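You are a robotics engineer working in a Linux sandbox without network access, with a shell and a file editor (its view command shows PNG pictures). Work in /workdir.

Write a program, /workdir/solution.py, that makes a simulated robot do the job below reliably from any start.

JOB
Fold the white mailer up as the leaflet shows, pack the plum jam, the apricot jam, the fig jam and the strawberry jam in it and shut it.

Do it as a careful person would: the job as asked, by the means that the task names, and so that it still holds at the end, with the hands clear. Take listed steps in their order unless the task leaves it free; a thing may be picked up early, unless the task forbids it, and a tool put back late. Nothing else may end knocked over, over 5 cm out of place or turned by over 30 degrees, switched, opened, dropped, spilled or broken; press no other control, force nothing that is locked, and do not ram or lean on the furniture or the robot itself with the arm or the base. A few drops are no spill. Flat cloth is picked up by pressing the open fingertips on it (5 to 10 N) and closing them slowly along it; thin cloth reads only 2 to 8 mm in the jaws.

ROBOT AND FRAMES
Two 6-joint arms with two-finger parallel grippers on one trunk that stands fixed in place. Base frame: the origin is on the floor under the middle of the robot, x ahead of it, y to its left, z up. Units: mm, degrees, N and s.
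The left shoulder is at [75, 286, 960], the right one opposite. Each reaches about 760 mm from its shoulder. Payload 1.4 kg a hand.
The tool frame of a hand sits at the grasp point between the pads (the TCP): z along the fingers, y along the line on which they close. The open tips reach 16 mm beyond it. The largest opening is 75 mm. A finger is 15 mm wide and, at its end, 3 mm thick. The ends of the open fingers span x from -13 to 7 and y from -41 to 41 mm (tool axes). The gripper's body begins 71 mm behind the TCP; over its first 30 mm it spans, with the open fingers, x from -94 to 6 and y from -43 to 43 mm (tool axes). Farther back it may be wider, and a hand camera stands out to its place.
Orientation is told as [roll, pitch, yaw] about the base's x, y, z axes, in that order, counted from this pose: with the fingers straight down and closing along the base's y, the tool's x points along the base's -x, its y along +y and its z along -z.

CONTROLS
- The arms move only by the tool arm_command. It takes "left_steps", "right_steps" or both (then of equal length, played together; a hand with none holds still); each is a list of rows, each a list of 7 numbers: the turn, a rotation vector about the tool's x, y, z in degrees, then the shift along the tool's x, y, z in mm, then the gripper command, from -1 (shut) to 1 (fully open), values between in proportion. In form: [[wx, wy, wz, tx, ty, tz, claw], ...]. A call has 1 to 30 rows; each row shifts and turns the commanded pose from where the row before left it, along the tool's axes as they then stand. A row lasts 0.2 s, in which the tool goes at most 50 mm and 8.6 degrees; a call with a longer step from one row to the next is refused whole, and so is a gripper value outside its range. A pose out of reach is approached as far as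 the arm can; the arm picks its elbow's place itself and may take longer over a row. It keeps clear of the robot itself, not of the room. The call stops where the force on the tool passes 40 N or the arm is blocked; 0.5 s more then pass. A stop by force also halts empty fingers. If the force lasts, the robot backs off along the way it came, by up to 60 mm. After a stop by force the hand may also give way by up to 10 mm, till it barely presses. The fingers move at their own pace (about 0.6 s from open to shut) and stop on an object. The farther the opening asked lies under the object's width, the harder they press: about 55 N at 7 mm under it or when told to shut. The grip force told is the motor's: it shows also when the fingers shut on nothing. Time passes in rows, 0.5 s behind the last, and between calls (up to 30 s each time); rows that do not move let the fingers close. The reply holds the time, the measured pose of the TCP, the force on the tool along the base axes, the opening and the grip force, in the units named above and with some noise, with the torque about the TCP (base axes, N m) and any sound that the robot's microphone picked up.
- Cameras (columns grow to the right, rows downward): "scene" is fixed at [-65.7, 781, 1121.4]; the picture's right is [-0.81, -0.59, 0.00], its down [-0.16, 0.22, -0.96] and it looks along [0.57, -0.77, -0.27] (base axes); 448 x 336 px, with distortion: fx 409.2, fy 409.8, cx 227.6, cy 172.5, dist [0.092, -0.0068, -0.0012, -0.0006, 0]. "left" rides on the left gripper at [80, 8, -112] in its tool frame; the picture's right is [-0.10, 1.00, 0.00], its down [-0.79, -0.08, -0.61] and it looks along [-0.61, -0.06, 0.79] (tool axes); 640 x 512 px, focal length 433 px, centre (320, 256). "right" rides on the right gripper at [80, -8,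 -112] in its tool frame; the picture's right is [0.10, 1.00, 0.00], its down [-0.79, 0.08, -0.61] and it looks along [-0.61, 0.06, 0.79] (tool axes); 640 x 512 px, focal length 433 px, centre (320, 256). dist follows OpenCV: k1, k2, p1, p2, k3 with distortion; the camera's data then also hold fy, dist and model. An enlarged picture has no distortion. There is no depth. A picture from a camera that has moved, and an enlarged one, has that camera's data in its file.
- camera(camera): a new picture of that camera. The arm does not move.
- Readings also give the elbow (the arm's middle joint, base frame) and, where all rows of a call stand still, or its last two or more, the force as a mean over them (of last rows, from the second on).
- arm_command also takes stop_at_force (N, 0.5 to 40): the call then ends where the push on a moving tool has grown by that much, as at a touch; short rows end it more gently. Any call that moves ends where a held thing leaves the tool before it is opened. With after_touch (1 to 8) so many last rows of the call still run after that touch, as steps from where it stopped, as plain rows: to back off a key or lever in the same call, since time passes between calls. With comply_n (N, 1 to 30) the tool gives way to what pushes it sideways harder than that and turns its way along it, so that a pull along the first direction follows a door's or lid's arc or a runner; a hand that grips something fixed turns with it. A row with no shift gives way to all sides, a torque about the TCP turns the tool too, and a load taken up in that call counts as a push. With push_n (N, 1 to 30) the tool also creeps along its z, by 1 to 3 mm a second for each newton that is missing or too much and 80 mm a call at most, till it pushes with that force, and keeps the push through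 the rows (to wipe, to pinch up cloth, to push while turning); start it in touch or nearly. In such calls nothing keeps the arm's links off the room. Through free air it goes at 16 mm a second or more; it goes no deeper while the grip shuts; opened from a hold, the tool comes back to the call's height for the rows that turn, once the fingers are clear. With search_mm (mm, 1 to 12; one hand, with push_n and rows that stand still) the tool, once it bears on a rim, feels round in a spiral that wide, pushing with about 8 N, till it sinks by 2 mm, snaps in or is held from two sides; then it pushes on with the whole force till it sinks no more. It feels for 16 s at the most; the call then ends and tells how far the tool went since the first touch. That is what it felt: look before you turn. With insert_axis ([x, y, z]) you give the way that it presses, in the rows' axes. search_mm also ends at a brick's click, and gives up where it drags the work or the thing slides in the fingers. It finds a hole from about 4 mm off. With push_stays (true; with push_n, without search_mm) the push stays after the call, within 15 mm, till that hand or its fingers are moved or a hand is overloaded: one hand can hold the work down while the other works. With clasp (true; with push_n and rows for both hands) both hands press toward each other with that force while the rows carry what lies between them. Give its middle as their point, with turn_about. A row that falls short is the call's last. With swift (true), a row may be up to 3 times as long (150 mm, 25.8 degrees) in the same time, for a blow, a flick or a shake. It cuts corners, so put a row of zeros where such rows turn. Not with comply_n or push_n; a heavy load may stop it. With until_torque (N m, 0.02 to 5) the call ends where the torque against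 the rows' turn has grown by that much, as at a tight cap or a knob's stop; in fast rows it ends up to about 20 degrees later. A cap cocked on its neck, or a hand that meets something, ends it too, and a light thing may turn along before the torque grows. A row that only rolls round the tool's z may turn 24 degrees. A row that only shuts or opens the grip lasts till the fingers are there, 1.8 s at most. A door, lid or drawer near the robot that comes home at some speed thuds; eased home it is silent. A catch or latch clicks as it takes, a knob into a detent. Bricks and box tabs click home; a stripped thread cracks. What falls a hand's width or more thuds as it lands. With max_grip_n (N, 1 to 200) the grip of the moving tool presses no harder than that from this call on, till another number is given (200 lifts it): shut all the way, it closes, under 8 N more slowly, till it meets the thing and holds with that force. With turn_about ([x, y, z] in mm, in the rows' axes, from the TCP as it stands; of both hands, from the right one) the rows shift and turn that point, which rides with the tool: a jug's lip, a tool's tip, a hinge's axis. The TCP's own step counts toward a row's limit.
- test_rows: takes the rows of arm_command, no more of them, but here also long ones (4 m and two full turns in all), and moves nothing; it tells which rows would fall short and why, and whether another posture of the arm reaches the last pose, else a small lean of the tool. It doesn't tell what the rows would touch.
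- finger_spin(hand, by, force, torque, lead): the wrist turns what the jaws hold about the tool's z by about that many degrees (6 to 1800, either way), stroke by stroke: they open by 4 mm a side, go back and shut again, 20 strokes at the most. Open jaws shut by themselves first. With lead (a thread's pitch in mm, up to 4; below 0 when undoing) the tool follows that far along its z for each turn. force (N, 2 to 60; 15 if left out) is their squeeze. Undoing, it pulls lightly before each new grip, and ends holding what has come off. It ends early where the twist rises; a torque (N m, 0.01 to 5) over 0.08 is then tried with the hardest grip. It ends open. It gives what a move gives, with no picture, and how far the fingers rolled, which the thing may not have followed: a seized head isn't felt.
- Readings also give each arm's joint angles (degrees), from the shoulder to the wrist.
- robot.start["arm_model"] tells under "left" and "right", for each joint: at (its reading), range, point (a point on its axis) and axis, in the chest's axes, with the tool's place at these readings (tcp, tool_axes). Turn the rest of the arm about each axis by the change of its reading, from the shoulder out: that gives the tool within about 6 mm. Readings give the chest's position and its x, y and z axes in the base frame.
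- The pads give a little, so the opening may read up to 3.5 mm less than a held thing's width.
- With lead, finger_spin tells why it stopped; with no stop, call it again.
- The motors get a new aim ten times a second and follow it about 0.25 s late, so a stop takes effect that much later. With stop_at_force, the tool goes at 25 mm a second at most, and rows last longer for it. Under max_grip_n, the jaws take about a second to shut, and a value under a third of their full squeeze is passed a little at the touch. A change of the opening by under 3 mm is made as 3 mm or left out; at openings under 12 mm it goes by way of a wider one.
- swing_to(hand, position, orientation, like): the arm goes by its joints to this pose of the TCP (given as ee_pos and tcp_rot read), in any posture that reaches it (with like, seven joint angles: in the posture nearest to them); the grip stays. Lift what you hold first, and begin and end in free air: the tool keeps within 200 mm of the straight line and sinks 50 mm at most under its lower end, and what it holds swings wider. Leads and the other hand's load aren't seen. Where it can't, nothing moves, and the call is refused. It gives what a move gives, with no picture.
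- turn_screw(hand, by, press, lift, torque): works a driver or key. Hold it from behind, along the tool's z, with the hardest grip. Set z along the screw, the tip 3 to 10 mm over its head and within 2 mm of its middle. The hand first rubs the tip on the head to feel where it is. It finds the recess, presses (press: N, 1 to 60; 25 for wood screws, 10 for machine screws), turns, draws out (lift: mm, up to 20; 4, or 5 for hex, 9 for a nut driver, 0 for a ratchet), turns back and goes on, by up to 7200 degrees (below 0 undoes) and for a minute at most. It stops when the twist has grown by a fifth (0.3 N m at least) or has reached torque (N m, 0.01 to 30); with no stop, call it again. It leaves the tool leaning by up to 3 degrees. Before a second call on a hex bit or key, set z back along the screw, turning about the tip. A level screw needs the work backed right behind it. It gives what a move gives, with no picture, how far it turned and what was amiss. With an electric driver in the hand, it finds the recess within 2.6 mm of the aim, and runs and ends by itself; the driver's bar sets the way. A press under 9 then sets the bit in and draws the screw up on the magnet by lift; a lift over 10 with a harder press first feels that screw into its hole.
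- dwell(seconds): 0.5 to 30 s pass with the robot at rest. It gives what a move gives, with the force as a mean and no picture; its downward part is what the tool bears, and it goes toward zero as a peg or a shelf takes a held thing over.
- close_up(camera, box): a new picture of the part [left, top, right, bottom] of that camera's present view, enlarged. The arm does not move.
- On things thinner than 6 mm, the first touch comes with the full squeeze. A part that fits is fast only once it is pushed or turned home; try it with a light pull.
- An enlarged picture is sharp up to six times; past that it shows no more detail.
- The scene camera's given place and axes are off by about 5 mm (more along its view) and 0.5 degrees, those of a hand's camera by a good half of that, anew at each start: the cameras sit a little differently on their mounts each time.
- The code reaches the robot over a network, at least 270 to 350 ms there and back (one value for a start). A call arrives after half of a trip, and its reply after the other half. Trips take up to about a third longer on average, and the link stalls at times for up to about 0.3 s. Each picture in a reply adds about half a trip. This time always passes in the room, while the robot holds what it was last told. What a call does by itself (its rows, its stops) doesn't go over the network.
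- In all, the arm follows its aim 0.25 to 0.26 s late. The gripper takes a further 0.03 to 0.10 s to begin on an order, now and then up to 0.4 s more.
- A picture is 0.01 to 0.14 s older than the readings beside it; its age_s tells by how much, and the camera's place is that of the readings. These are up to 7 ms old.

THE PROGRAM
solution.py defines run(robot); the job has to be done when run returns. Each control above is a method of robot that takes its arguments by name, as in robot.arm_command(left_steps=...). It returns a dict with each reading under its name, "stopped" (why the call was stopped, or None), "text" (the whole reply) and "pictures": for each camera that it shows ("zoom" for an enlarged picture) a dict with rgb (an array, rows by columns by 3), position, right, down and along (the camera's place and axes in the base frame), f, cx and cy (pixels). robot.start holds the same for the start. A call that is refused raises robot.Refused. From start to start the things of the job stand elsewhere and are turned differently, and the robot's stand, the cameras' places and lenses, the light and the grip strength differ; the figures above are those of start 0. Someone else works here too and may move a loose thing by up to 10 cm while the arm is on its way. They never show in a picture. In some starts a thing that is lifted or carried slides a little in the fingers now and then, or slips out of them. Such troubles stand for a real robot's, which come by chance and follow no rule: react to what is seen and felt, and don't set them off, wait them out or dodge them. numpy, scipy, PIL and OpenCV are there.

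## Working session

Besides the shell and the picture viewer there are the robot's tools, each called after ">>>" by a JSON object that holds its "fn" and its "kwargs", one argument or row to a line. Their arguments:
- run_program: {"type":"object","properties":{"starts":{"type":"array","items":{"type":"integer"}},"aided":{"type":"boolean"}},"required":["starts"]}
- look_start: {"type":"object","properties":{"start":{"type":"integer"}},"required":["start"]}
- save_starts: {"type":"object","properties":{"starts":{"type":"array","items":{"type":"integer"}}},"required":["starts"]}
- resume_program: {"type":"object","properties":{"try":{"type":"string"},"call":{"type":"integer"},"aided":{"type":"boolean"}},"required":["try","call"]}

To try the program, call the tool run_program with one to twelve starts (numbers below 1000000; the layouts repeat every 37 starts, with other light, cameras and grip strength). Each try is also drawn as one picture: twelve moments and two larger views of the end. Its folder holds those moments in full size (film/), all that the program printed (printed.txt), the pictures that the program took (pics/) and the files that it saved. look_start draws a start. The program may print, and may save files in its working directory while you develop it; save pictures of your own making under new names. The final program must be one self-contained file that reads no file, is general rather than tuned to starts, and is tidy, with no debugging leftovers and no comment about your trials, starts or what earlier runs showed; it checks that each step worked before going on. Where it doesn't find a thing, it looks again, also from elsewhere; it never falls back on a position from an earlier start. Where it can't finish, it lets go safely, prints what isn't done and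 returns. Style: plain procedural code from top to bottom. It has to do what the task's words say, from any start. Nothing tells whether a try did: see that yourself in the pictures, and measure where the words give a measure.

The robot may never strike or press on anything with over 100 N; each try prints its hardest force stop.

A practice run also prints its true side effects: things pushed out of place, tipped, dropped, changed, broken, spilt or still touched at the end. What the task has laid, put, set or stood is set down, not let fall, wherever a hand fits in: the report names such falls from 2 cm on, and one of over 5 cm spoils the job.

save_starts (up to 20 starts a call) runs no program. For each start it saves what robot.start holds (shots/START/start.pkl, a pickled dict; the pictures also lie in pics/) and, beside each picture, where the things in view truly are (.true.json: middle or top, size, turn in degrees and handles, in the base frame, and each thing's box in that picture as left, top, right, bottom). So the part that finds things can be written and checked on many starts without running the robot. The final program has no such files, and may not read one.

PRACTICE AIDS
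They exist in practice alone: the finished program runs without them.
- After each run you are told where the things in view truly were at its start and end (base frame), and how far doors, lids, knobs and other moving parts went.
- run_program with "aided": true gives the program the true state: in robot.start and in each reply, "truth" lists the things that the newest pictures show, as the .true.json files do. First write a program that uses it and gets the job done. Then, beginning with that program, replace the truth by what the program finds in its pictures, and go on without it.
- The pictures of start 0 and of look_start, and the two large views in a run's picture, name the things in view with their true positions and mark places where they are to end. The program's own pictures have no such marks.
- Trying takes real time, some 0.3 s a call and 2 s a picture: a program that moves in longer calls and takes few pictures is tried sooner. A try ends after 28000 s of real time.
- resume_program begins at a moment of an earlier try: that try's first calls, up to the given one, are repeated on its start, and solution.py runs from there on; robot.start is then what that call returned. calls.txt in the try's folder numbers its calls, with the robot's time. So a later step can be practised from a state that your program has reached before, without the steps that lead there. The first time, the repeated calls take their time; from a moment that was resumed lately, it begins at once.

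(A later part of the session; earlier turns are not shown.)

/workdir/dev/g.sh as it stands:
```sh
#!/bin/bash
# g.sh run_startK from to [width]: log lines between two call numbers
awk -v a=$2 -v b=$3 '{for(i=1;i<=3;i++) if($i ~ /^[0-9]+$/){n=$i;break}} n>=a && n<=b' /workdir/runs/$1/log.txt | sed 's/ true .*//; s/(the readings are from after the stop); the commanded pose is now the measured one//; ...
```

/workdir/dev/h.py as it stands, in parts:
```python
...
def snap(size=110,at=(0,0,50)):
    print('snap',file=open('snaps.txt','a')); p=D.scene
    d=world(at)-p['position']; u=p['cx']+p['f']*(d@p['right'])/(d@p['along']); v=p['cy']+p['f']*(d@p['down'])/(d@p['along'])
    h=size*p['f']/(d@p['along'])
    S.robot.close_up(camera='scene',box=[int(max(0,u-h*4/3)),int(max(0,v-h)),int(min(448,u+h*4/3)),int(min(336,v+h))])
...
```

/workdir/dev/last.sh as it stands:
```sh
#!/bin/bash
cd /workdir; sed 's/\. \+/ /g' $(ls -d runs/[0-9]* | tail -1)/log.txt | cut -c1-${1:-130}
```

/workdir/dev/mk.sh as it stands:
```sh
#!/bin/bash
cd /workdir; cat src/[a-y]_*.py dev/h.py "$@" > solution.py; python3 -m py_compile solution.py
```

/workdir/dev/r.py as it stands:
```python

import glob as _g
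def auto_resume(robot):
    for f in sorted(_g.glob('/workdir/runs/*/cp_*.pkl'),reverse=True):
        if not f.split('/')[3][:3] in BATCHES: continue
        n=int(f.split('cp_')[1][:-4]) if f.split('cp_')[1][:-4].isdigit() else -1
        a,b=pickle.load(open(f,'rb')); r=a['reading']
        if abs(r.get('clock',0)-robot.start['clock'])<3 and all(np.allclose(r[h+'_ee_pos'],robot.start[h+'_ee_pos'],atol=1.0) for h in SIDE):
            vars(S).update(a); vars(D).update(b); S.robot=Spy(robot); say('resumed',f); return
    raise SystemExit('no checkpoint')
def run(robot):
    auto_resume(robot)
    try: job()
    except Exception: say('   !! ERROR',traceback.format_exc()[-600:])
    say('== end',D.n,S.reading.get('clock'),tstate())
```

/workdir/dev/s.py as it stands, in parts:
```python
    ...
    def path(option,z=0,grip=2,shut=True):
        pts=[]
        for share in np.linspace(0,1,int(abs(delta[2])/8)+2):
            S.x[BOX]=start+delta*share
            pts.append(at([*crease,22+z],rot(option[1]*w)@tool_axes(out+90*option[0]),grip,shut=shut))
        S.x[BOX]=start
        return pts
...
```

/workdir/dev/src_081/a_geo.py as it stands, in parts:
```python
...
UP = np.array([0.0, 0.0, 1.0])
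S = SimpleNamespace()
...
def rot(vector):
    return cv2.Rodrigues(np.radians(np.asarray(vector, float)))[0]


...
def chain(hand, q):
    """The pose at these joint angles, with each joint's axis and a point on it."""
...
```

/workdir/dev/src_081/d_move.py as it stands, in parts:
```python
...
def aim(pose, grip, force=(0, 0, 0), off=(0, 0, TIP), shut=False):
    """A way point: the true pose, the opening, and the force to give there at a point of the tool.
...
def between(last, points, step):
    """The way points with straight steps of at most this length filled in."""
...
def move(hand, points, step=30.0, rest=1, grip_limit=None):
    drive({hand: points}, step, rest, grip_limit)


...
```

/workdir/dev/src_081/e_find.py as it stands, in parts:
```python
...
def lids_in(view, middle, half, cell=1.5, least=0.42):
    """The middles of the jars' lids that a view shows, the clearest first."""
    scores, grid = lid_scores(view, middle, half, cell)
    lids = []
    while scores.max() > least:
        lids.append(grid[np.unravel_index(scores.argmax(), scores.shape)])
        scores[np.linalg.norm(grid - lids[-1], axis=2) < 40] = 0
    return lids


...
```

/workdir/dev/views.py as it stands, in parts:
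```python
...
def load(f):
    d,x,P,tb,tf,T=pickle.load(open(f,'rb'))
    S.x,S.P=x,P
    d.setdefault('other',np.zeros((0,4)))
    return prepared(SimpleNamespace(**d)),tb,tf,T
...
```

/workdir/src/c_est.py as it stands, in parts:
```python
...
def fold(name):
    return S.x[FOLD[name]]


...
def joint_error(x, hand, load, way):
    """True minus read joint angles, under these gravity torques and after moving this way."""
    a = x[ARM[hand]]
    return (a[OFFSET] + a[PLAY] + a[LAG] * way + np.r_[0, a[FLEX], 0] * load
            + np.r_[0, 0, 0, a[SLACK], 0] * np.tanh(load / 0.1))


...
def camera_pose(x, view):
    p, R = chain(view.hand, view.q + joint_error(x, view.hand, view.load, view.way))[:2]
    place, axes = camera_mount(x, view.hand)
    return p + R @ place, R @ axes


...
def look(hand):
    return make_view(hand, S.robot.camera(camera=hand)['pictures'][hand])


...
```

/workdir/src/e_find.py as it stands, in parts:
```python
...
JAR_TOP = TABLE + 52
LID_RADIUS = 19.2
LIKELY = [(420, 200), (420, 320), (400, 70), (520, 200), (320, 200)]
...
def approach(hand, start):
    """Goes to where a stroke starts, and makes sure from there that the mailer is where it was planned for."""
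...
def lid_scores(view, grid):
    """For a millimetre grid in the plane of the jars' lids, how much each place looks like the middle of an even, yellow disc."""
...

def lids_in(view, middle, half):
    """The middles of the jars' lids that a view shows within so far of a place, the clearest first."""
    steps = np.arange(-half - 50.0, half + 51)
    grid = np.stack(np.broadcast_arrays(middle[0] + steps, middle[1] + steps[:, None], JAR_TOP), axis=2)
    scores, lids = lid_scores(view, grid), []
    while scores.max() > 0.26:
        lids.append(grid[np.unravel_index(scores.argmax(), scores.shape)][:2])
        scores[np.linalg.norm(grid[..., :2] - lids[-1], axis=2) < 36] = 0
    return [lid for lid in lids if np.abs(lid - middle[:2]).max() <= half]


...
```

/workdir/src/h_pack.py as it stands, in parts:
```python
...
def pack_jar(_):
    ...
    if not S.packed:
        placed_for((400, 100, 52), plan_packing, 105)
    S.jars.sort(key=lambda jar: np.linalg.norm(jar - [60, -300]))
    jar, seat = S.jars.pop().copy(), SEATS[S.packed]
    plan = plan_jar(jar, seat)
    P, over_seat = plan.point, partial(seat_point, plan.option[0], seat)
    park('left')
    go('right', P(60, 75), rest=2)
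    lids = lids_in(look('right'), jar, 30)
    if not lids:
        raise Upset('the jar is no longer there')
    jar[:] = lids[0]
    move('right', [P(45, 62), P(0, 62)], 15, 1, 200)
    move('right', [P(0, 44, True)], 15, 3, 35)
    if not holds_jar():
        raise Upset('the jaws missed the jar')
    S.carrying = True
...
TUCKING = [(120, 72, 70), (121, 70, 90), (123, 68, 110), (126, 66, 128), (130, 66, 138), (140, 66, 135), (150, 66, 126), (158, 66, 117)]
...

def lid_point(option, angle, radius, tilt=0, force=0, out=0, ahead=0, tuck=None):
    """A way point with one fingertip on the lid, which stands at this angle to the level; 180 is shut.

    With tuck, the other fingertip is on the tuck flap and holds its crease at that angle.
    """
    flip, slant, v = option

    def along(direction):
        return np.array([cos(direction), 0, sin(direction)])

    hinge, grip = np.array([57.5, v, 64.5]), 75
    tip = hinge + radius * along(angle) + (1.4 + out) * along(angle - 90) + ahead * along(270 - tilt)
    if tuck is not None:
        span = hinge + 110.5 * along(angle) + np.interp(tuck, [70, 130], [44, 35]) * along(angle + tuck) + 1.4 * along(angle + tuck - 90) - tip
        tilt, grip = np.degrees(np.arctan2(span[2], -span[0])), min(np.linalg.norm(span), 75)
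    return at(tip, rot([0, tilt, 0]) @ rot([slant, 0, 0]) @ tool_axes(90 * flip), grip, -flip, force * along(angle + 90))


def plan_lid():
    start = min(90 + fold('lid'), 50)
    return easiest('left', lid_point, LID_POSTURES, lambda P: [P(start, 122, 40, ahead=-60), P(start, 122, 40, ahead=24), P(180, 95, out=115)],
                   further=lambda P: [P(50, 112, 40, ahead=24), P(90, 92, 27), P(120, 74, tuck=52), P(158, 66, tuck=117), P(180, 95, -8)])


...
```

```bash
cd /workdir; dev/g.sh 089_start114 410 440 200; dev/g.sh 089_start131 400 420 230; sed -n '/== [0-9]* t[0-9]* shut \[/,$p' runs/089_start142/log.txt | cut -c1-200 | head -20
```

```text
   410  r [13 33 40.] F [-0 -0 1.] g 44.1 32 lid=-78 B[412 88 50.]
   411  r [27 34 38.] F [-5 -0 -1.] g 44.1 32 lid=-78 wL=70 B[412 88 50.]
   412  r [27 34 34.] F [-4 -0 -1.] g 44.1 32 lid=-78 wL=70 B[412 88 50.]
   413  r [28 33 31.] F [ 1 -1 -1.] g 44.1 32 lid=-78 wL=70 B[412 88 50.]
   414  r [28 33 28.] F [-4 -0 -0.] g 44.1 33 lid=-78 wL=70 B[412 88 50.]
   415  r [29 33 28.] F [-5 0 2.] g 44.1 32 lid=-78 wL=70 B[412 88 50.]
   416  r [29 33 27.] F [ 0 0 10.] g 44.1 33 lid=-78 wL=70 B[412 88 50.]
   417  r [31 33 24.] F [-2 -0 -0.] g 54.2 0 lid=-78 wL=70 B[412 88 50.]
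   418  r [ 15 32 100.] F [-1 -0 -1.] g 54.2 0 lid=-78 wL=70 B[412 88 50.]
  lids 419 [397 147.]
== 419 t1147 pack_jar 1 [405 103 52.]
   420  r [-170 -291 86.] F [ 2 -2 -0.] g 74.7 0 wL=70 tuck=69 B[412 88 50.]
  lids 421 [ 531 -210.]
   422  r [-169 -294 28.] F [ 0 -0 2.] g 61.9 0 wL=70 tuck=69 B[412 88 50.]
   423  r [-169 -294 25.] F [0 0 1.] g 43.7 35 wL=70 tuck=69 B[412 88 50.]
   !! 424 stopped in row 6 (right hand): the held thing left the tool; the commanded pose is now the measured one
   !! UPSET 424 the arm was stopped in ['pack', 'until', 'pack_jar', 'move', 'drive']
== 424 t1161 recover [405 103 52.]
  fit 430 l [0.81]  moved [ 2 -1 1.] off [-9 14 2.]
== 430 t1174 pack_jar 2 [403 102 52.]
== 430 t1174 find_jars 3 [403 102 52.]
  lids 433 [ 452 -213.] [ 448 -135.] [ 527 -206.]
   434  r [-165 -286 90.] F [1 0 1.] g 75.1 0 wR=94 wL=70 tuck=69 B[412 88 50.]
  lids 435 [ 529 -209.]
   436  r [-167 -289 28.] F [0 1 1.] g 61.9 0 wL=70 tuck=69 B[412 88 50.]
   437  r [-166 -290 28.] F [ 1 -0 2.] g 43.6 32 wL=70 tuck=69 B[412 88 50.]
   438  r [-166 -292 108.] F [-0 -1 -2.] g 43.6 31 wR=94 wL=70 tuck=69 B[412 88 50.]
   439  r [ 15 -31 105.] F [-5 1 -1.] g 43.6 32 wR=94 lid=-78 B[412 88 50.]
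  fit 440 r [0.71]  moved [-2 1 1.] off [-7 15 2.]
   400  l [-60 -2 21.] F [-0 -2 1.] g 44.2 0  B[402 185 2.]
   401  l [-59 -1 20.] F [ 1 -1 -0.] g 4.4 0  B[401 185 2.]
   402  l [  -3 -144 25.] F [ 0 0 -1.] g 2.2 31  B[442 88 50.] tilt1 z774.0
   403  l [-59 -0 87.] F [-0 -1 -0.] g 43.2 0  B[441 88 50.]
  fit 404 l [0.73]  moved [ 2 2 -2.] off [-2 10 2.]
   407  r [ -50 -330 90.] F [-3 3 0.] g 74.6 0 wR=90 wL=70 B[441 88 50.]
  lids 408
   !! UPSET 408 the jar is no longer there in ['run', 'run', 'pack', 'until', 'pack_jar']
== 408 t1104 recover [439 98 52.]
  fit 412 l [0.87]  moved [-3 1 0.] off [ 1 13 3.]
== 412 t1116 pack_jar 1 [442 101 53.]
== 412 t1116 find_jars 4 [442 101 53.]
  lids 415 [ 606 -198.] [ 559 -138.] [617 -91.] [ 665 -152.]
   416  r [ -62 -332 90.] F [1 0 0.] g 74.6 0 wR=90 wL=70 B[441 88 50.]
  lids 417
   !! UPSET 417 the jar is no longer there in ['run', 'run', 'pack', 'until', 'pack_jar']
== 417 t1129 recover [442 101 53.]
== 563 t1452 shut [443. 127.  63.]
  fit 567 l [0.82]  moved [ 0. -0. -0.] off [-2.  9.  2.] tuck=72~2/70 wL=70~0/70 wR=92~2/92?
== 567 t1464 square_wing 1 0 [443. 127.  63.]
  fit 569 l [0.77]  moved [-2.  0.  2.] off [-1. 10.  1.]
  . 570  l [110.  84. 107.] F [-2.  1.  0.] g 40.0 0 wR=92 lid=-76 wL=70 tuck=69 B[445. 118.  61.]
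  . 571  l [111.  84. 106.] F [1. 1. 1.] g 2.2 55 wR=92 lid=-76 wL=71 tuck=69 B[446. 117.  60.]
   !! UPSET 571 a way point is out of reach in ['shut', 'until', 'square_wing', 'move', 'drive']
== 571 t1475 recover [444. 128.  62.]
  fit 574 l [0.82]  moved [ 3.  2. -0.] off [-1.  8.  2.] wL=72~0/72
== 574 t1483 square_wing 1 1 [445. 125.  62.]
  fit 576 l [0.74]  moved [-2. -0.  2.] off [-1.  9.  2.]
  . 577  l [111.  85. 104.] F [-2.  1. -1.] g 40.3 0 wR=92 lid=-78 wL=72 tuck=69 B[446. 117.  60.]
  . 578  l [112.  84. 103.] F [-3.  2. -0.] g 2.2 55 wR=92 lid=-78 wL=73 tuck=69 B[446. 116.  60.]
   !! UPSET 578 a way point is out of reach in ['shut', 'until', 'square_wing', 'move', 'drive']
== 578 t1494 recover [445. 126.  62.]
  fit 581 l [0.84]  moved [ 1.  1. -0.] off [ 0. 10.  2.] wL=73~0/73
== 581 t1502 square_wing 1 2 [446. 126.  62.]
  fit 583 l [0.73]  moved [ 0. -1.  1.] off [-0. 10.  2.]
  . 584  l [111.  84. 103.] F [0. 0. 1.] g 40.3 0 wR=92 lid=-80 wL=73 tuck=69 B[446. 116.  60.]
  . 585  l [112.  84. 101.] F [-1.  3.  0.] g 2.2 55 wR=92 lid=-80 wL=74 tuck=69 B[447. 116.  60.]
```

```bash
cd /workdir; for s in 111 113 114 115 120 125 145; do echo "--$s"; sed -n '/shut_lid 0/,$p' runs/089_start$s/log.txt | grep -v '^  fit' | cut -c1-130 | head -6 | grep -v "\[1[12]"; done; cat > /tmp/jp.py <<'E'
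import sys; sys.path.insert(0,'/workdir/dev')
from views import *
np.set_printoptions(precision=0,suppress=True,linewidth=200)
for s in (111,113,114,115,120,122,125,145):
    d=f'/workdir/runs/089_start{s}/'
    n=int([l for l in open(d+'log.txt') if 'shut_lid 0' in l][0].split()[1])
    a,b=pickle.load(open(d+f'cp_{n}.pkl','rb')); T=b['T']; m=T['white mailer']; A=rot((m['yaw']+90)*UP)
    print(s,[((np.array(t['centre'])-m['centre'])@A)[:2] for k,t in T.items() if k.endswith(' jam')])
E
python3 /tmp/jp.py; python3 dev/views.py 2 640 runs/089_start131/v408.pkl runs/089_start131/v415.pkl
```

```text
--111
== 463 t1238 shut_lid 0 [405. 104.  55.]
  . 472  l [ -8.  19. 117.] F [-2.  4.  3.] g 30.8 3 wR=92 lid=49 tuck=125 wL=90 B[419.  98.  52.]
  . 473  l [-28.  20.  78.] F [-1.  1.  2.] g 44.1 1 wR=92 lid=74 tuck=102 wL=90 B[421.  99.  51.]
  . 474  l [-75.  32.  60.] F [1. 0. 3.] g 75.0 0 lid=90 tuck=90 wL=90 B[420.  99.  52.]
  . 475  l [-72.  33.  54.] F [-3.  8. 23.] g 75.0 0 lid=92 tuck=88 wL=90 B[420.  99.  52.]
--113
== 470 t1230 shut_lid 0 [407. 109.  52.]
  . 478  l [ -6.  16. 118.] F [-1.  0.  3.] g 31.9 3 wR=90 wL=89 lid=48 tuck=119 B[411. 108.  52.]
  . 479  l [-27.  18.  79.] F [-1.  0.  2.] g 44.2 1 wL=89 lid=73 tuck=102 B[411. 108.  52.]
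  . 480  l [-71.  29.  61.] F [ 2. -0.  3.] g 75.0 0 wL=89 lid=89 tuck=90 B[410. 108.  52.]
  . 481  l [-70.  30.  54.] F [-2.  6. 21.] g 75.0 0 wL=89 lid=92 tuck=88 B[410. 108.  52.]
--114
== 498 t1324 shut_lid 0 [404. 105.  53.]
  . 506  l [ -7.  18. 116.] F [-2.  0.  5.] g 30.4 2 wR=94 lid=47 wL=89 tuck=131 B[418.  91.  52.]
  . 507  l [-29.  19.  79.] F [-1.  1.  4.] g 45.7 1 wR=94 lid=72 wL=89 tuck=109 B[418.  91.  52.]
  . 508  l [-74.  32.  60.] F [ 1. -0.  2.] g 75.1 0 lid=90 wL=89 tuck=89 B[416.  89.  53.]
  . 509  l [-71.  32.  54.] F [-3.  8. 23.] g 75.1 1 lid=92 wL=89 tuck=88 B[416.  89.  53.]
--115
== 442 t1175 shut_lid 0 [433. 104.  52.]
  . 450  l [-10.  19. 116.] F [-1. -1.  3.] g 31.1 2 wL=89 lid=50 wR=90 tuck=123 B[448. 105.  52.]
  . 451  l [-30.  21.  77.] F [-2.  2.  3.] g 45.6 1 wL=89 lid=74 tuck=101 B[448. 106.  52.]
  . 452  l [-75.  32.  59.] F [ 1. -0.  2.] g 75.0 1 wL=89 lid=90 tuck=90 B[447. 105.  52.]
  . 453  l [-72.  34.  51.] F [-3.  9. 23.] g 74.8 0 wL=89 lid=92 tuck=88 B[447. 105.  52.]
--120
== 549 t1435 shut_lid 0 [404. 108.  51.]
  . 555  l [ -8.  -1. 114.] F [-2. -1.  3.] g 30.9 3 wL=88 lid=49 tuck=129 wR=92 B[423. 101.  50.]
  . 556  l [-27.  -0.  77.] F [-2.  1.  2.] g 45.4 1 wL=89 lid=73 tuck=108 wR=92 B[424. 102.  50.]
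  . 557  l [-76.  10.  61.] F [ 1. -0.  3.] g 75.0 1 wL=89 lid=88 tuck=91 wR=92 B[423. 101.  50.]
  . 558  l [-72.  12.  52.] F [-3. 10. 24.] g 74.8 0 wL=89 lid=92 tuck=88 wR=92 B[423. 101.  50.]
--125
== 448 t1194 shut_lid 0 [401. 101.  54.]
  . 457  l [-10.  18. 116.] F [-3.  1.  2.] g 32.1 3 wR=92 lid=51 wL=90 tuck=119 B[412. 105.  53.]
  . 458  l [-30.  21.  78.] F [-1.  0.  2.] g 44.1 1 wR=92 lid=74 wL=90 tuck=102 B[412. 105.  53.]
  . 459  l [-79.  35.  60.] F [-0. -1.  3.] g 74.8 1 lid=91 wL=90 tuck=89 B[410. 104.  54.]
  . 460  l [-75.  37.  52.] F [-3.  9. 24.] g 74.8 0 lid=92 wL=90 tuck=88 B[410. 104.  54.]
--145
== 447 t1194 shut_lid 0 [404. 105.  52.]
  . 455  l [-11.  17. 117.] F [-3.  1.  3.] g 31.9 3 wL=88 lid=50 tuck=118 wR=93 B[400. 106.  53.]
  . 456  l [-26.  19.  78.] F [-1.  0.  2.] g 45.2 0 wL=89 lid=74 tuck=101 wR=93 B[403. 110.  51.]
  . 457  l [-72.  31.  59.] F [1. 0. 3.] g 74.8 1 wL=89 lid=90 tuck=89 B[403. 110.  51.]
  . 458  l [-68.  33.  52.] F [-4.  9. 24.] g 74.8 0 wL=89 lid=92 tuck=88 B[403. 110.  51.]
111 [array([33., 33.]), array([ 34., -31.]), array([-18., -31.]), array([-16.,  35.])]
113 [array([-19., -31.]), array([ 33., -33.]), array([33., 32.]), array([-12.,  31.])]
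114 [array([-19.,  32.]), array([-19., -33.]), array([ 33., -34.]), array([33., 32.])]
115 [array([ 33., -34.]), array([-22., -34.]), array([-19.,  31.]), array([33., 32.])]
120 [array([-20.,  32.]), array([33., 32.]), array([ 32., -34.]), array([-20., -33.])]
122 [array([ 33., -33.]), array([33., 33.]), array([-19.,  33.]), array([-20., -32.])]
125 [array([ 32., -31.]), array([-19., -32.]), array([-19.,  33.]), array([34., 31.])]
145 [array([33., 32.]), array([ 33., -32.]), array([-16., -35.]), array([-18.,  31.])]
```

View /workdir/pics/m.png

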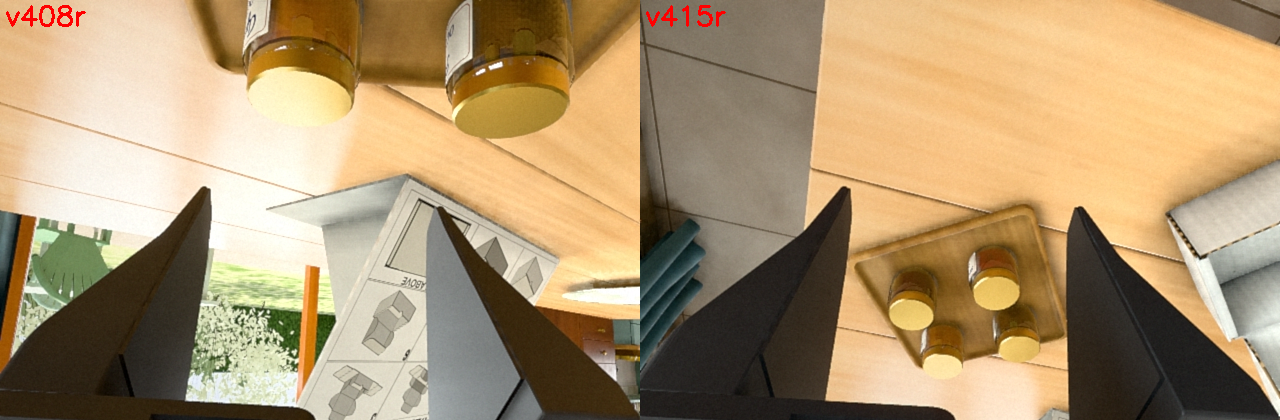

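```bash
cd /workdir; cat > /tmp/jh.py <<'E'
import sys,re; sys.path.insert(0,'/workdir/dev')
from views import *
np.set_printoptions(precision=2,suppress=True,linewidth=200)
for s in (131,111,113,115,120,142):
    d=f'/workdir/runs/089_start{s}/'; log=open(d+'log.txt').read().split('\n')
    ns=[int(l.split()[1]) for i,l in enumerate(log) if l.startswith('  lids') and log[i-1].startswith('  .') and re.search(r'g 7[45]',log[i-1]) and i>60][:4]
    for n in ns:
        v,tb,tf,T=load(d+f'v{n:03d}.pkl'); p,R=chain(v.hand,v.q+joint_error(S.x,v.hand,v.load,v.way))[:2]
        mid=(p+R@[-3,0,8])[:2]; out=[]
        for dz in range(-12,13,3):
            steps=np.arange(-70.,71); grid=np.stack(np.broadcast_arrays(mid[0]+steps,mid[1]+steps[:,None],JAR_TOP+dz),axis=2)
            sc=lid_scores(v,grid)[30:-30,30:-30]; i=np.unravel_index(sc.argmax(),sc.shape); out.append((sc.max(),dz,i[1]-40,i[0]-40))
        print(s,n,'slant',round(np.degrees(np.arccos(-R[2,2]))),'eye',round(camera_pose(S.x,v)[0][2]-JAR_TOP),np.array(out)[:,0],max(out)[1:],out[4][2:])
E
python3 /tmp/jh.py
```

```text
131 408 slant 42 eye 81 [0.26 0.27 0.29 0.27 0.26 0.22 0.24 0.19 0.17] (-6, np.int64(17), np.int64(-1)) (np.int64(9), np.int64(-9))
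131 417 slant 42 eye 80 [0.23 0.24 0.25 0.22 0.2  0.18 0.15 0.14 0.12] (-6, np.int64(15), np.int64(5)) (np.int64(8), np.int64(-4))
131 426 slant 42 eye 80 [0.23 0.25 0.26 0.24 0.21 0.2  0.19 0.18 0.15] (-6, np.int64(18), np.int64(4)) (np.int64(10), np.int64(-4))
131 435 slant 42 eye 81 [0.24 0.26 0.27 0.24 0.22 0.21 0.18 0.16 0.15] (-6, np.int64(14), np.int64(0)) (np.int64(7), np.int64(-5))
111 387 slant 22 eye 125 [0.55 0.58 0.59 0.55 0.52 0.47 0.37 0.26 0.29] (-6, np.int64(9), np.int64(-5)) (np.int64(2), np.int64(-4))
111 402 slant 22 eye 125 [0.36 0.42 0.45 0.45 0.42 0.38 0.33 0.29 0.25] (-6, np.int64(7), np.int64(1)) (np.int64(1), np.int64(-1))
111 419 slant 22 eye 124 [0.54 0.55 0.56 0.57 0.55 0.45 0.39 0.29 0.32] (-3, np.int64(-1), np.int64(-2)) (np.int64(-4), np.int64(-1))
111 435 slant 22 eye 125 [0.58 0.66 0.67 0.64 0.62 0.56 0.47 0.36 0.32] (-6, np.int64(3), np.int64(0)) (np.int64(-4), np.int64(-2))
113 389 slant 34 eye 99 [0.41 0.5  0.57 0.53 0.5  0.47 0.36 0.23 0.16] (-6, np.int64(15), np.int64(-1)) (np.int64(5), np.int64(1))
113 406 slant 26 eye 118 [0.36 0.41 0.42 0.41 0.37 0.34 0.27 0.25 0.21] (-6, np.int64(12), np.int64(0)) (np.int64(5), np.int64(-3))
113 424 slant 22 eye 124 [0.49 0.52 0.51 0.51 0.58 0.53 0.42 0.38 0.37] (0, np.int64(0), np.int64(0)) (np.int64(0), np.int64(0))
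113 441 slant 22 eye 122 [0.46 0.6  0.61 0.59 0.6  0.55 0.42 0.35 0.31] (-6, np.int64(8), np.int64(1)) (np.int64(1), np.int64(-1))
115 364 slant 30 eye 109 [0.3  0.32 0.33 0.33 0.31 0.3  0.25 0.22 0.2 ] (-6, np.int64(7), np.int64(-1)) (np.int64(-1), np.int64(-3))
115 381 slant 30 eye 105 [0.29 0.33 0.4  0.45 0.46 0.4  0.34 0.25 0.22] (0, np.int64(2), np.int64(3)) (np.int64(2), np.int64(3))
115 397 slant 21 eye 123 [0.5  0.62 0.66 0.65 0.63 0.58 0.46 0.35 0.3 ] (-6, np.int64(10), np.int64(0)) (np.int64(3), np.int64(-1))
115 413 slant 22 eye 123 [0.5  0.65 0.72 0.74 0.71 0.69 0.58 0.46 0.36] (-3, np.int64(3), np.int64(2)) (np.int64(0), np.int64(1))
120 478 slant 30 eye 109 [0.33 0.44 0.46 0.46 0.43 0.41 0.31 0.28 0.24] (-3, np.int64(12), np.int64(-2)) (np.int64(9), np.int64(-6))
120 496 slant 26 eye 117 [0.49 0.57 0.6  0.6  0.59 0.59 0.52 0.4  0.34] (-3, np.int64(4), np.int64(4)) (np.int64(0), np.int64(1))
120 513 slant 22 eye 125 [0.38 0.48 0.48 0.49 0.49 0.47 0.42 0.34 0.28] (-3, np.int64(5), np.int64(1)) (np.int64(1), np.int64(0))
120 530 slant 22 eye 125 [0.28 0.32 0.39 0.44 0.41 0.43 0.39 0.33 0.25] (-3, np.int64(8), np.int64(4)) (np.int64(5), np.int64(2))
142 499 slant 30 eye 109 [0.26 0.33 0.32 0.31 0.31 0.3  0.31 0.29 0.25] (-9, np.int64(23), np.int64(4)) (np.int64(13), np.int64(-3))
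142 513 slant 34 eye 97 [0.34 0.38 0.42 0.41 0.43 0.41 0.35 0.31 0.28] (0, np.int64(9), np.int64(1)) (np.int64(9), np.int64(1))
142 532 slant 22 eye 123 [0.27 0.36 0.47 0.5  0.49 0.49 0.47 0.38 0.26] (-3, np.int64(10), np.int64(5)) (np.int64(7), np.int64(3))
142 548 slant 26 eye 115 [0.52 0.67 0.71 0.71 0.67 0.63 0.53 0.41 0.32] (-6, np.int64(9), np.int64(7)) (np.int64(2), np.int64(3))
```

```bash
cd /workdir; sed -i 's/LID_RADIUS = 19.2/LID_RADIUS = 18.8/' src/e_find.py; cat > dev/j.py <<'E'
BATCHES=['089']
def job():
    P, start = plan_lid().point, 90 + fold('lid')
    approach('left', lambda: P(start, 122, 40, 0, ahead=-60))
    move('left', [P(start, 124, 40, 0, ahead=24), P(start, 112, 40, 0, ahead=24)], 15)
    move('left', [P(angle, 112, 40, ahead=24) for angle in np.linspace(start, 50, 5)], 12)
    first = np.clip(start + 2, 120, 140)
    swung = [P(angle, 93, tilt) for angle, tilt in ((60, 38), (75, 32), (90, 27), (105, 26), (116, 32)) if angle > start - 15]
    move('left', swung + [P(first, 74, tuck=52)], 11)
    tucking = [P(max(angle, first), radius, tuck=tuck) for angle, radius, tuck in TUCKING]
    move('left', tucking[:5], 6, 3)
    move('left', tucking[5:], 6, 2)
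    snap(90,(0,0,70))
    for i,p in enumerate(between(S.aim['left'],[P(160, 74, -10, 3), P(168, 85, -8, 4)],8)):
        move('left',[p],8,0)
        if i in (1,3,5): snap(90,(0,0,70))
E
dev/mk.sh dev/r.py dev/j.py; ls runs/089_start122/cp_44*
```

```text
runs/089_start122/cp_443.pkl
```

>>> {"fn": "resume_program", "kwargs": {
  "try": "089_start122",
  "call": 443,
  "aided": true
}}

```text
start 122: the program ran to its end; ended at 1225 s after 20 calls; force stops 0; side effects: jam box lid is still touched; picture: runs/090_start122/film.png
truly, at the start (base frame, mm): white mailer middle [433.0, 265.0, 771.0], turned -68.0 degrees; plum jam middle [564.0, -121.0, 799.0], turned 106.0 degrees; white mailer inside top [437.0, 266.0, 773.0], turned -68.0 degrees; apricot jam middle [559.0, -41.0, 799.0], turned 82.0 degrees; fig jam middle [479.0, -47.0, 799.0], turned 106.0 degrees; strawberry jam middle [484.0, -127.0, 799.0], turned 82.0 degrees; white mailer front wall middle [351.0, 232.0, 771.0], turned to 0.0 degrees (shut 90.0, open 0.0); white mailer right front ear middle [393.0, 130.0, 771.0], turned to -0.0 degrees (shut 90.0, open 0.0); white mailer left front ear middle [311.0, 335.0, 771.0], turned to -0.0 degrees (shut 90.0, open 0.0); white mailer right outer wall middle [478.0, 153.0, 771.0], turned to -0.0 degrees (shut 90.0, open 0.0); white mailer right wall top middle [490.0, 121.0, 771.0], turned to -0.0 degrees (shut 90.0, open 0.0); white mailer left outer wall middle [389.0, 376.0, 771.0], turned to -0.0 degrees (shut 90.0, open 0.0); white mailer right inner wall middle [503.0, 89.0, 771.0], turned to 0.0 degrees (shut 90.0, open 0.0); white mailer left wall top middle [376.0, 409.0, 771.0], turned to 0.0 degrees (shut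 90.0, open 0.0); white mailer back wall middle [516.0, 298.0, 771.0], turned to -0.0 degrees (shut 90.0, open 0.0); white mailer left inner wall middle [364.0, 441.0, 771.0], turned to 0.0 degrees (shut 90.0, open 0.0)
truly, at the end (base frame, mm): white mailer middle [409.0, 111.0, 771.0], turned -38.0 degrees; white mailer tuck flap middle [375.0, 69.0, 825.0], turned to 98.6 degrees (shut 90.0, open 0.0); white mailer front wall middle [373.0, 66.0, 803.0], turned to 89.5 degrees (shut 90.0, open 0.0); white mailer lid middle [409.0, 112.0, 844.0], turned to 79.5 degrees (shut 90.0, open 0.0); white mailer left lid wing middle [346.0, 157.0, 821.0], turned to 88.8 degrees (shut 90.0, open 0.0); white mailer left wall top middle [342.0, 164.0, 835.0], turned to 82.5 degrees (shut 90.0, open 0.0); white mailer left inner wall middle [345.0, 162.0, 804.0], turned to 96.8 degrees (shut 90.0, open 0.0); white mailer left outer wall middle [340.0, 166.0, 803.0], turned to 89.6 degrees (shut 90.0, open 0.0); white mailer right lid wing middle [467.0, 61.0, 821.0], turned to 92.0 degrees (shut 90.0, open 0.0); white mailer right wall top middle [476.0, 58.0, 835.0], turned to 83.8 degrees (shut 90.0, open 0.0); white mailer right inner wall middle [473.0, 61.0, 804.0], turned to 95.5 degrees (shut 90.0, open 0.0); white mailer back wall middle [444.0, 156.0, 803.0], turned to 91.2 degrees (shut 90.0, open 0.0); white mailer right outer wall middle [478.0, 56.0, 803.0], turned to 89.6 degrees (shut 90.0, open 0.0); jam tray middle [524.0, -87.0, 776.0], turned 95.0 degrees
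truly, parts that move: white mailer front wall turns from 90 (shut) to 0 (open) degrees: 0 at the start, 0 to 158.5 on the way, 89.5 at the end; white mailer right front ear turns from 90 (shut) to 0 (open) degrees: -0 at the start, -62.1 to 166.4 on the way, 89.5 at the end; white mailer left front ear turns from 90 (shut) to 0 (open) degrees: -0 at the start, -62.1 to 167.1 on the way, 89.5 at the end; white mailer right outer wall turns from 90 (shut) to 0 (open) degrees: -0 at the start, -0.1 to 90.4 on the way, 89.6 at the end; white mailer right wall top turns from 90 (shut) to 0 (open) degrees: -0 at the start, -0.1 to 89.8 on the way, 83.8 at the end; white mailer left outer wall turns from 90 (shut) to 0 (open) degrees: -0 at the start, -0.4 to 89.8 on the way, 89.6 at the end; white mailer right inner wall turns from 90 (shut) to 0 (open) degrees: 0 at the start, 0 to 131 on the way, 95.5 at the end; white mailer left wall top turns from 90 (shut) to 0 (open) degrees: 0 at the start, -0.9 to 98.2 on the way, 82.5 at the end
```

```bash
cd /workdir; dev/last.sh 170; ls runs/090_start122/pics | tail; python3 - <<'E'
import cv2,glob,numpy as np
f=sorted(glob.glob('/workdir/runs/090_start122/pics/*zoom*.png'))[-4:]
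ims=[cv2.resize(cv2.imread(x),(600,450)) for x in f]
cv2.imwrite('/workdir/pics/m.png',np.vstack([np.hstack(ims[:2]),np.hstack(ims[2:])]))
E
```

```text
resumed /workdir/runs/089_start122/cp_443.pkl
  fit 447 l [0.91]  moved [-0 6 1.] off [1 7 1.]
   448  l [119 -0 102.] F [ 2 -2 -1.] g 74.9 0 lid=-72 wL=89 tuck=76 wR=92 B[406 111 51.]
   451  l [-11 -0 116.] F [-3 -0 4.] g 30.7 3 lid=47 wL=89 tuck=131 wR=92 B[406 111 51.]
   452  l [-25 -3 82.] F [-1 2 3.] g 37.2 8 lid=69 wL=89 tuck=126 wR=92 B[410 112 51.]
   454  l [-28 -3 83.] F [ 0 -1 1.] g 51.1 1 lid=64 wL=89 tuck=113 wR=92 B[410 112 51.]
   455  l [-31 -3 85.] F [ 1 -1 -0.] g 57.6 2 lid=61 wL=89 tuck=107 wR=92 B[410 112 51.]
   457  l [-34 -3 86.] F [ 2 -1 0.] g 63.8 1 lid=60 wL=89 tuck=105 wR=92 B[410 112 51.]
   458  l [-40 -1 85.] F [ 2 -1 0.] g 69.1 1 lid=63 wL=89 tuck=105 wR=92 B[410 112 51.]
   460  l [-45 1 85.] F [ 2 -1 -0.] g 74.9 0 lid=66 wL=89 tuck=104 wR=92 B[410 112 51.]
   461  l [-56 3 80.] F [1 1 2.] g 74.9 0 lid=74 wL=89 tuck=102 wR=92 B[409 111 52.]
   463  l [-63 5 75.] F [1 1 2.] g 74.9 0 lid=80 wL=89 tuck=99 wR=92 B[409 111 52.]
== end 463 1225.0 lid=80 wL=89 tuck=99 wR=92 B[409 111 52.]
502_left.json
502_left.png
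508_zoom.json
508_zoom.png
511_zoom.json
511_zoom.png
514_zoom.json
514_zoom.png
517_zoom.json
517_zoom.png
```

View /workdir/pics/m.png

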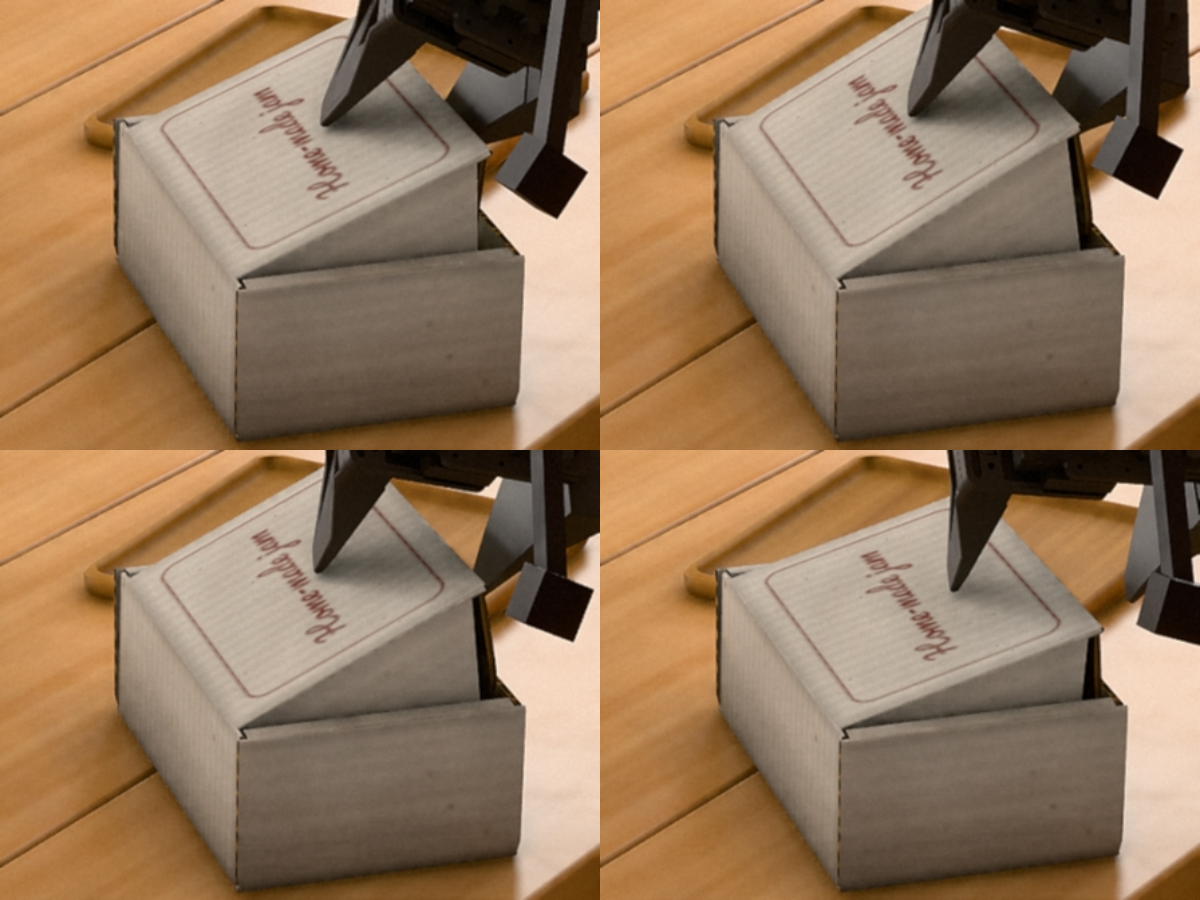

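```bash
cd /workdir; python3 - <<'E'
s=open('src/h_pack.py').read()
s=s.replace("def lid_point(option, angle, radius, tilt=0, force=0, out=0, ahead=0, tuck=None):","def lid_point(option, angle, radius, tilt=0, force=0, out=0, ahead=0, grip=75, tuck=None):")
s=s.replace("    hinge, grip = np.array([57.5, v, 64.5]), 75\n","    hinge = np.array([57.5, v, 64.5])\n")
s=s.replace("""        move('left', tucking[5:], 6, 2)
    move('left', [P(160, 74, -10, 3), P(168, 85, -8, 4), P(175, 92, -8, 6)], 8, 2)
""","""        move('left', tucking[5:], 6, 2)
        move('left', [P(163, 70, -17, 3, grip=51), P(167, 77, -10, 4, grip=61)], 6, 0)
    move('left', [P(170, 85, -8, 4), P(175, 92, -8, 6)], 8, 2)
""")
s=s.replace("lids_in(look('right'), jar, 30)","lids_in(look('right'), jar, 30, 0.18)")
open('src/h_pack.py','w').write(s)
s=open('src/e_find.py').read()
s=s.replace("def lids_in(view, middle, half):","def lids_in(view, middle, half, least=0.26):").replace("while scores.max() > 0.26:","while scores.max() > least:")
open('src/e_find.py','w').write(s)
E
for s in 145 131; do echo "-- $s"; awk '/== .* roll_over/{f=1} /== .* close_side left/{if(f)exit} f' runs/089_start$s/log.txt | sed -E 's/ (wL|wR|lid|tuck|feL|beL|iL|front|back)=-?[0-9]+//g' | cut -c1-130 | head -60; done
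```

```text
-- 145
== 279 t786 roll_over r 14 25 [379. 193.  -4.]
  . 280  r [  35. -200.   91.] F [ 2.  2. -0.] g 60.1 0 iR=20 B[368. 197.  -3.]
  fit 281 r [0.8]  moved [-0.  4.  1.] off [11. -7. -1.]
  . 282  r [  35. -232.    4.] F [1. 0. 1.] g 0.0 45 iR=20 B[368. 197.  -3.]
  . 283  r [  33. -214.    3.] F [ 1. -2.  2.] g 0.0 44 iR=19 B[368. 197.  -3.]
  . 284  r [  36. -189.   36.] F [ 1. -0. -0.] g 0.0 44 oR=4 tR=8 iR=39 B[368. 197.  -3.]
  . 285  r [ 36. -80.  83.] F [-1. -2.  3.] g 40.0 1 feR=90 oR=80 tR=11 iR=42 beR=94 B[368. 197.  -3.]
  . 286  r [ 38. -70.  32.] F [-1. -4.  6.] g 27.9 2 feR=90 oR=90 tR=14 iR=133 beR=90 B[368. 197.  -3.]
  . 287  r [ 38. -79.  34.] F [ 1.  2. -5.] g 11.4 7 feR=90 oR=90 tR=50 iR=124 beR=90 B[368. 196.  -4.] tilt1 z772.0
== 287 t810 latch right [379. 190.  -4.]
  . 290  r [ 31. -81.  31.] F [2. 5. 0.] g 12.3 1 feR=90 oR=90 tR=53 iR=122 beR=90 B[367. 196.  -4.]
  . 291 jaws r [ 31. -82.  31.] F [2. 2. 0.] g 9.8 7 feR=90 oR=90 tR=56 iR=121 beR=90 B[367. 196.  -4.]
  . 292  r [ 32. -84.  27.] F [-3.  2. 10.] g 9.6 6 feR=90 oR=90 tR=59 iR=120 beR=90 B[367. 196.  -4.]
  . 293  r [ 32. -85.  24.] F [-2.  3.  8.] g 9.6 6 feR=90 oR=90 tR=60 iR=119 beR=90 B[367. 196.  -4.]
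  . 294  r [ 30. -85.  19.] F [1. 3. 9.] g 9.6 6 feR=90 oR=90 tR=61 iR=119 beR=90 B[367. 196.  -4.]
  . 295  r [ 31. -85.  15.] F [-2.  3. 17.] g 9.5 6 feR=90 oR=90 tR=63 iR=117 beR=90 B[367. 196.  -4.]
  . 296  r [ 26. -87.  12.] F [ 6.  7. 18.] g 9.6 6 feR=90 oR=90 tR=64 iR=116 beR=90 B[367. 196.  -4.]
  . 297  r [ 29. -87.  11.] F [-2.  3. 23.] g 9.6 6 feR=90 oR=90 tR=68 iR=112 beR=90 B[367. 196.  -4.]
  . 298  r [ 25. -87.  10.] F [ 4.  7. 23.] g 9.6 6 feR=90 oR=90 tR=70 iR=110 beR=90 B[367. 196.  -4.]
  . 299  r [ 28. -89.  10.] F [-0.  7. 23.] g 9.6 6 feR=90 oR=90 tR=73 iR=108 beR=90 B[367. 196.  -4.]
   !! 300 heard: click, click
  . 300 jaws r [ 28. -87.   9.] F [-2.  5. 22.] g 13.0 0 feR=90 oR=90 tR=80 iR=99 beR=90 B[367. 196.  -4.]
  . 301  r [ -4. -78.  88.] F [ 1. -0. -1.] g 36.7 0 feR=90 oR=90 tR=79 iR=100 beR=90 B[367. 195.  -4.]
  . 305  l [ -6.  68. 102.] F [ 1. -0. -1.] g 50.2 0 tR=79 B[367. 196.  -4.]
  fit 306 l [0.98]  moved [ 0. -3. -1.] off [11. -3. -1.] oR=90~30/90? tR=90~2/79WRONG
  fit 310 l [0.95]  moved [-1. -1.  1.] off [12. -3. -1.] oR=91~1/90 tR=90~2/79WRONG iR=90~2/100WRONG
-- 131
== 279 t787 roll_over r 14 25 [398. 195.   4.]
  . 280  r [  36. -198.   91.] F [2. 2. 0.] g 59.6 0 iR=21 B[401. 186.   2.]
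  fit 281 r [0.75]  moved [1. 2. 1.] off [-4.  7.  2.]
  . 282  r [  35. -230.    5.] F [ 0. -1.  1.] g 0.0 41 iR=21 B[401. 186.   2.]
  . 283  r [  34. -214.    2.] F [ 1. -4.  2.] g 0.0 42 iR=20 B[401. 186.   2.]
  . 284  r [  36. -186.   36.] F [ 1. -1. -0.] g 0.0 41 tR=8 oR=4 iR=41 B[401. 186.   2.]
  . 285  r [ 36. -80.  80.] F [-0. -1.  3.] g 40.0 0 feR=92 tR=9 oR=86 iR=39 beR=94 B[401. 186.   2.]
  . 286  r [ 38. -71.  29.] F [-3. -4.  4.] g 29.2 1 feR=92 tR=16 oR=90 iR=131 beR=90 B[401. 186.   2.]
  . 289  r [ 36. -83.  33.] F [4. 4. 0.] g 11.2 3 feR=90 tR=54 oR=90 iR=122 beR=90 oL=2 B[400. 185.   1.] tilt1 z773.0
== 289 t813 latch right [397. 193.   4.]
  . 290  r [ 34. -83.  30.] F [ 1.  2. -1.] g 11.0 2 feR=90 tR=56 oR=90 iR=121 beR=90 B[400. 185.   1.]
  . 291 jaws r [ 35. -84.  31.] F [ 2.  4. -0.] g 8.4 36 feR=90 tR=58 oR=90 iR=122 beR=90 B[400. 185.   1.]
  . 292  r [ 36. -86.  27.] F [-8. -1. 14.] g 8.4 36 feR=90 tR=59 oR=90 iR=120 beR=90 B[400. 185.   1.]
  . 293  r [ 36. -86.  25.] F [-8. -0. 17.] g 8.4 36 feR=90 tR=60 oR=90 iR=120 beR=90 B[400. 185.   1.]
  . 294  r [ 35. -86.  24.] F [-5.  2. 19.] g 8.4 36 feR=90 tR=60 oR=90 iR=120 beR=90 B[400. 185.   1.]
  . 295  r [ 38. -88.  22.] F [-13.  -1.  25.] g 8.4 36 feR=90 tR=60 oR=90 iR=119 beR=90 B[401. 184.   2.]
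  . 296  r [ 34. -89.  20.] F [-4.  2. 24.] g 8.4 36 feR=90 tR=60 oR=90 iR=119 beR=90 B[401. 184.   2.]
  . 297  r [ 35. -91.  15.] F [-11.   1.  25.] g 8.4 36 feR=90 tR=61 oR=90 iR=119 beR=90 B[401. 184.   2.]
  . 298  r [ 34. -90.  17.] F [-1.  4. 25.] g 8.4 36 feR=90 tR=61 oR=90 iR=119 beR=90 B[401. 184.   2.]
  . 299  r [ 35. -91.  14.] F [-12.  -0.  28.] g 8.4 36 feR=90 tR=61 oR=90 iR=119 beR=90 B[401. 184.   2.]
  . 300 jaws r [ 31. -90.   7.] F [-4.  1. 26.] g 14.4 0 feR=90 tR=69 oR=90 iR=108 beR=90 B[401. 184.   2.]
  . 301  r [ 28. -83.  27.] F [ 0.  2. -3.] g 14.4 1 feR=90 tR=60 oR=90 iR=114 beR=90 B[401. 184.   2.]
  . 302 jaws r [ 28. -83.  28.] F [ 2.  2. -0.] g 8.6 19 feR=90 tR=61 oR=90 iR=119 beR=90 B[401. 184.   2.]
  . 303  r [ 28. -86.  23.] F [-9. -1. 12.] g 8.6 20 feR=90 tR=61 oR=90 iR=119 beR=90 B[401. 184.   2.]
  . 304  r [ 29. -86.  22.] F [-7. -1. 16.] g 8.6 20 feR=90 tR=61 oR=90 iR=118 beR=90 B[401. 184.   2.]
  . 305  r [ 27. -86.  20.] F [-7.  2. 19.] g 8.6 19 feR=90 tR=61 oR=90 iR=118 beR=90 B[401. 184.   2.]
  . 306  r [ 29. -88.  18.] F [-12.  -0.  24.] g 8.8 20 feR=90 tR=62 oR=90 iR=118 beR=90 B[402. 184.   2.]
  . 307  r [ 26. -89.  15.] F [-2.  1. 20.] g 8.6 20 feR=90 tR=62 oR=90 iR=117 beR=90 B[402. 184.   2.]
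  . 308  r [ 28. -90.  12.] F [-10.   1.  25.] g 8.8 20 feR=90 tR=63 oR=90 iR=117 beR=90 B[402. 184.   2.]
  . 309  r [ 26. -90.  13.] F [ 3.  6. 22.] g 8.6 20 feR=90 tR=64 oR=90 iR=116 beR=90 B[402. 184.   2.]
  . 310  r [ 28. -91.  10.] F [-10.   1.  25.] g 8.8 20 feR=90 tR=65 oR=90 iR=115 beR=90 B[402. 184.   2.]
  . 311 jaws r [ 27. -88.   9.] F [-5.  3. 26.] g 13.6 0 feR=90 tR=71 oR=90 iR=104 beR=90 B[402. 184.   2.]
  . 312  r [ 35. -82.  25.] F [-1.  3. -2.] g 13.4 1 feR=90 tR=62 oR=90 iR=112 beR=90 B[402. 184.   2.]
  . 313 jaws r [ 35. -83.  25.] F [1. 3. 0.] g 8.8 20 feR=90 tR=66 oR=90 iR=114 beR=90 B[402. 184.   2.]
  . 314  r [ 36. -85.  21.] F [-6.  0. 11.] g 8.8 21 feR=90 tR=66 oR=90 iR=114 beR=90 B[403. 184.   2.]
  . 315  r [ 36. -86.  20.] F [-8.  1. 16.] g 8.8 21 feR=90 tR=66 oR=90 iR=114 beR=90 B[403. 184.   2.]
  . 316  r [ 35. -86.  19.] F [-4.  1. 18.] g 8.6 21 feR=90 tR=66 oR=90 iR=114 beR=90 B[403. 184.   2.]
  . 317  r [ 36. -87.  17.] F [-12.   1.  25.] g 8.8 21 feR=90 tR=66 oR=90 iR=114 beR=90 B[403. 184.   3.]
  . 318  r [ 33. -89.  14.] F [-3.  3. 20.] g 8.8 21 feR=90 tR=66 oR=90 iR=113 beR=90 B[403. 184.   3.]
  . 319  r [ 35. -90.  11.] F [-11.   1.  25.] g 8.8 21 feR=90 tR=67 oR=90 iR=113 beR=90 B[403. 184.   3.]
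  . 320  r [ 33. -89.  12.] F [-3.  3. 23.] g 8.8 21 feR=90 tR=68 oR=90 iR=112 beR=90 B[403. 184.   3.]
  . 321  r [ 34. -91.   8.] F [-10.   1.  26.] g 8.8 21 feR=90 tR=68 oR=90 iR=112 beR=90 B[403. 184.   3.]
  . 322 jaws r [ 33. -88.   7.] F [-6.  3. 26.] g 13.6 0 feR=90 tR=70 oR=90 iR=106 beR=90 B[403. 184.   3.]
  . 323  r [ 24. -83.  27.] F [ 2.  2. -2.] g 14.0 1 feR=90 tR=62 oR=90 iR=113 beR=90 B[403. 184.   2.]
  . 324 jaws r [ 24. -84.  28.] F [ 1.  0. -0.] g 8.8 12 feR=90 tR=63 oR=90 iR=117 beR=90 B[403. 184.   2.]
  . 325  r [ 26. -86.  22.] F [-4.  0.  9.] g 9.0 8 feR=90 tR=63 oR=90 iR=117 beR=90 B[403. 184.   2.]
  . 326  r [ 27. -86.  19.] F [-3. -1. 10.] g 9.0 7 feR=90 tR=63 oR=90 iR=117 beR=90 B[403. 184.   2.]
  . 327  r [ 25. -86.  17.] F [ 1.  3. 15.] g 9.0 7 feR=90 tR=65 oR=90 iR=115 beR=90 B[403. 184.   2.]
  . 328  r [ 26. -87.  15.] F [-8.  1. 20.] g 9.2 8 feR=90 tR=70 oR=90 iR=110 beR=90 B[403. 184.   2.]
  . 329  r [ 22. -89.  12.] F [ 4.  6. 20.] g 9.2 8 feR=90 tR=71 oR=90 iR=110 beR=90 B[403. 184.   2.]
  . 330  r [ 24. -90.  11.] F [-8.  2. 24.] g 9.2 8 feR=90 tR=76 oR=90 iR=104 beR=90 B[403. 184.   2.]
  . 331  r [ 21. -88.  10.] F [ 6.  8. 22.] g 9.2 9 feR=90 tR=80 oR=90 iR=101 beR=90 B[403. 184.   2.]
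   !! 332 heard: click, click
  . 332  r [ 23. -90.   8.] F [-5.  2. 25.] g 9.2 5 feR=90 tR=81 oR=90 iR=99 beR=90 B[403. 184.   2.]
  . 333 jaws r [ 23. -87.   7.] F [-3.  2. 24.] g 14.0 0 feR=90 tR=90 oR=90 iR=90 beR=90 B[403. 184.   3.]
  . 334  r [  1. -72.  89.] F [ 1.  0. -1.] g 37.0 0 feR=90 tR=89 oR=90 iR=90 beR=90 B[403. 184.   3.]
  . 338  l [ -3.  66. 103.] F [-0. -0. -1.] g 50.2 0 tR=89 B[403. 184.   2.]
  fit 339 l [0.98]  moved [-1. -2. -1.] off [-6. 12.  2.] oR=90~30/90?
  fit 343 l [0.89]  moved [-1.  1.  1.] off [-5. 10.  2.] oR=91~1/90
```

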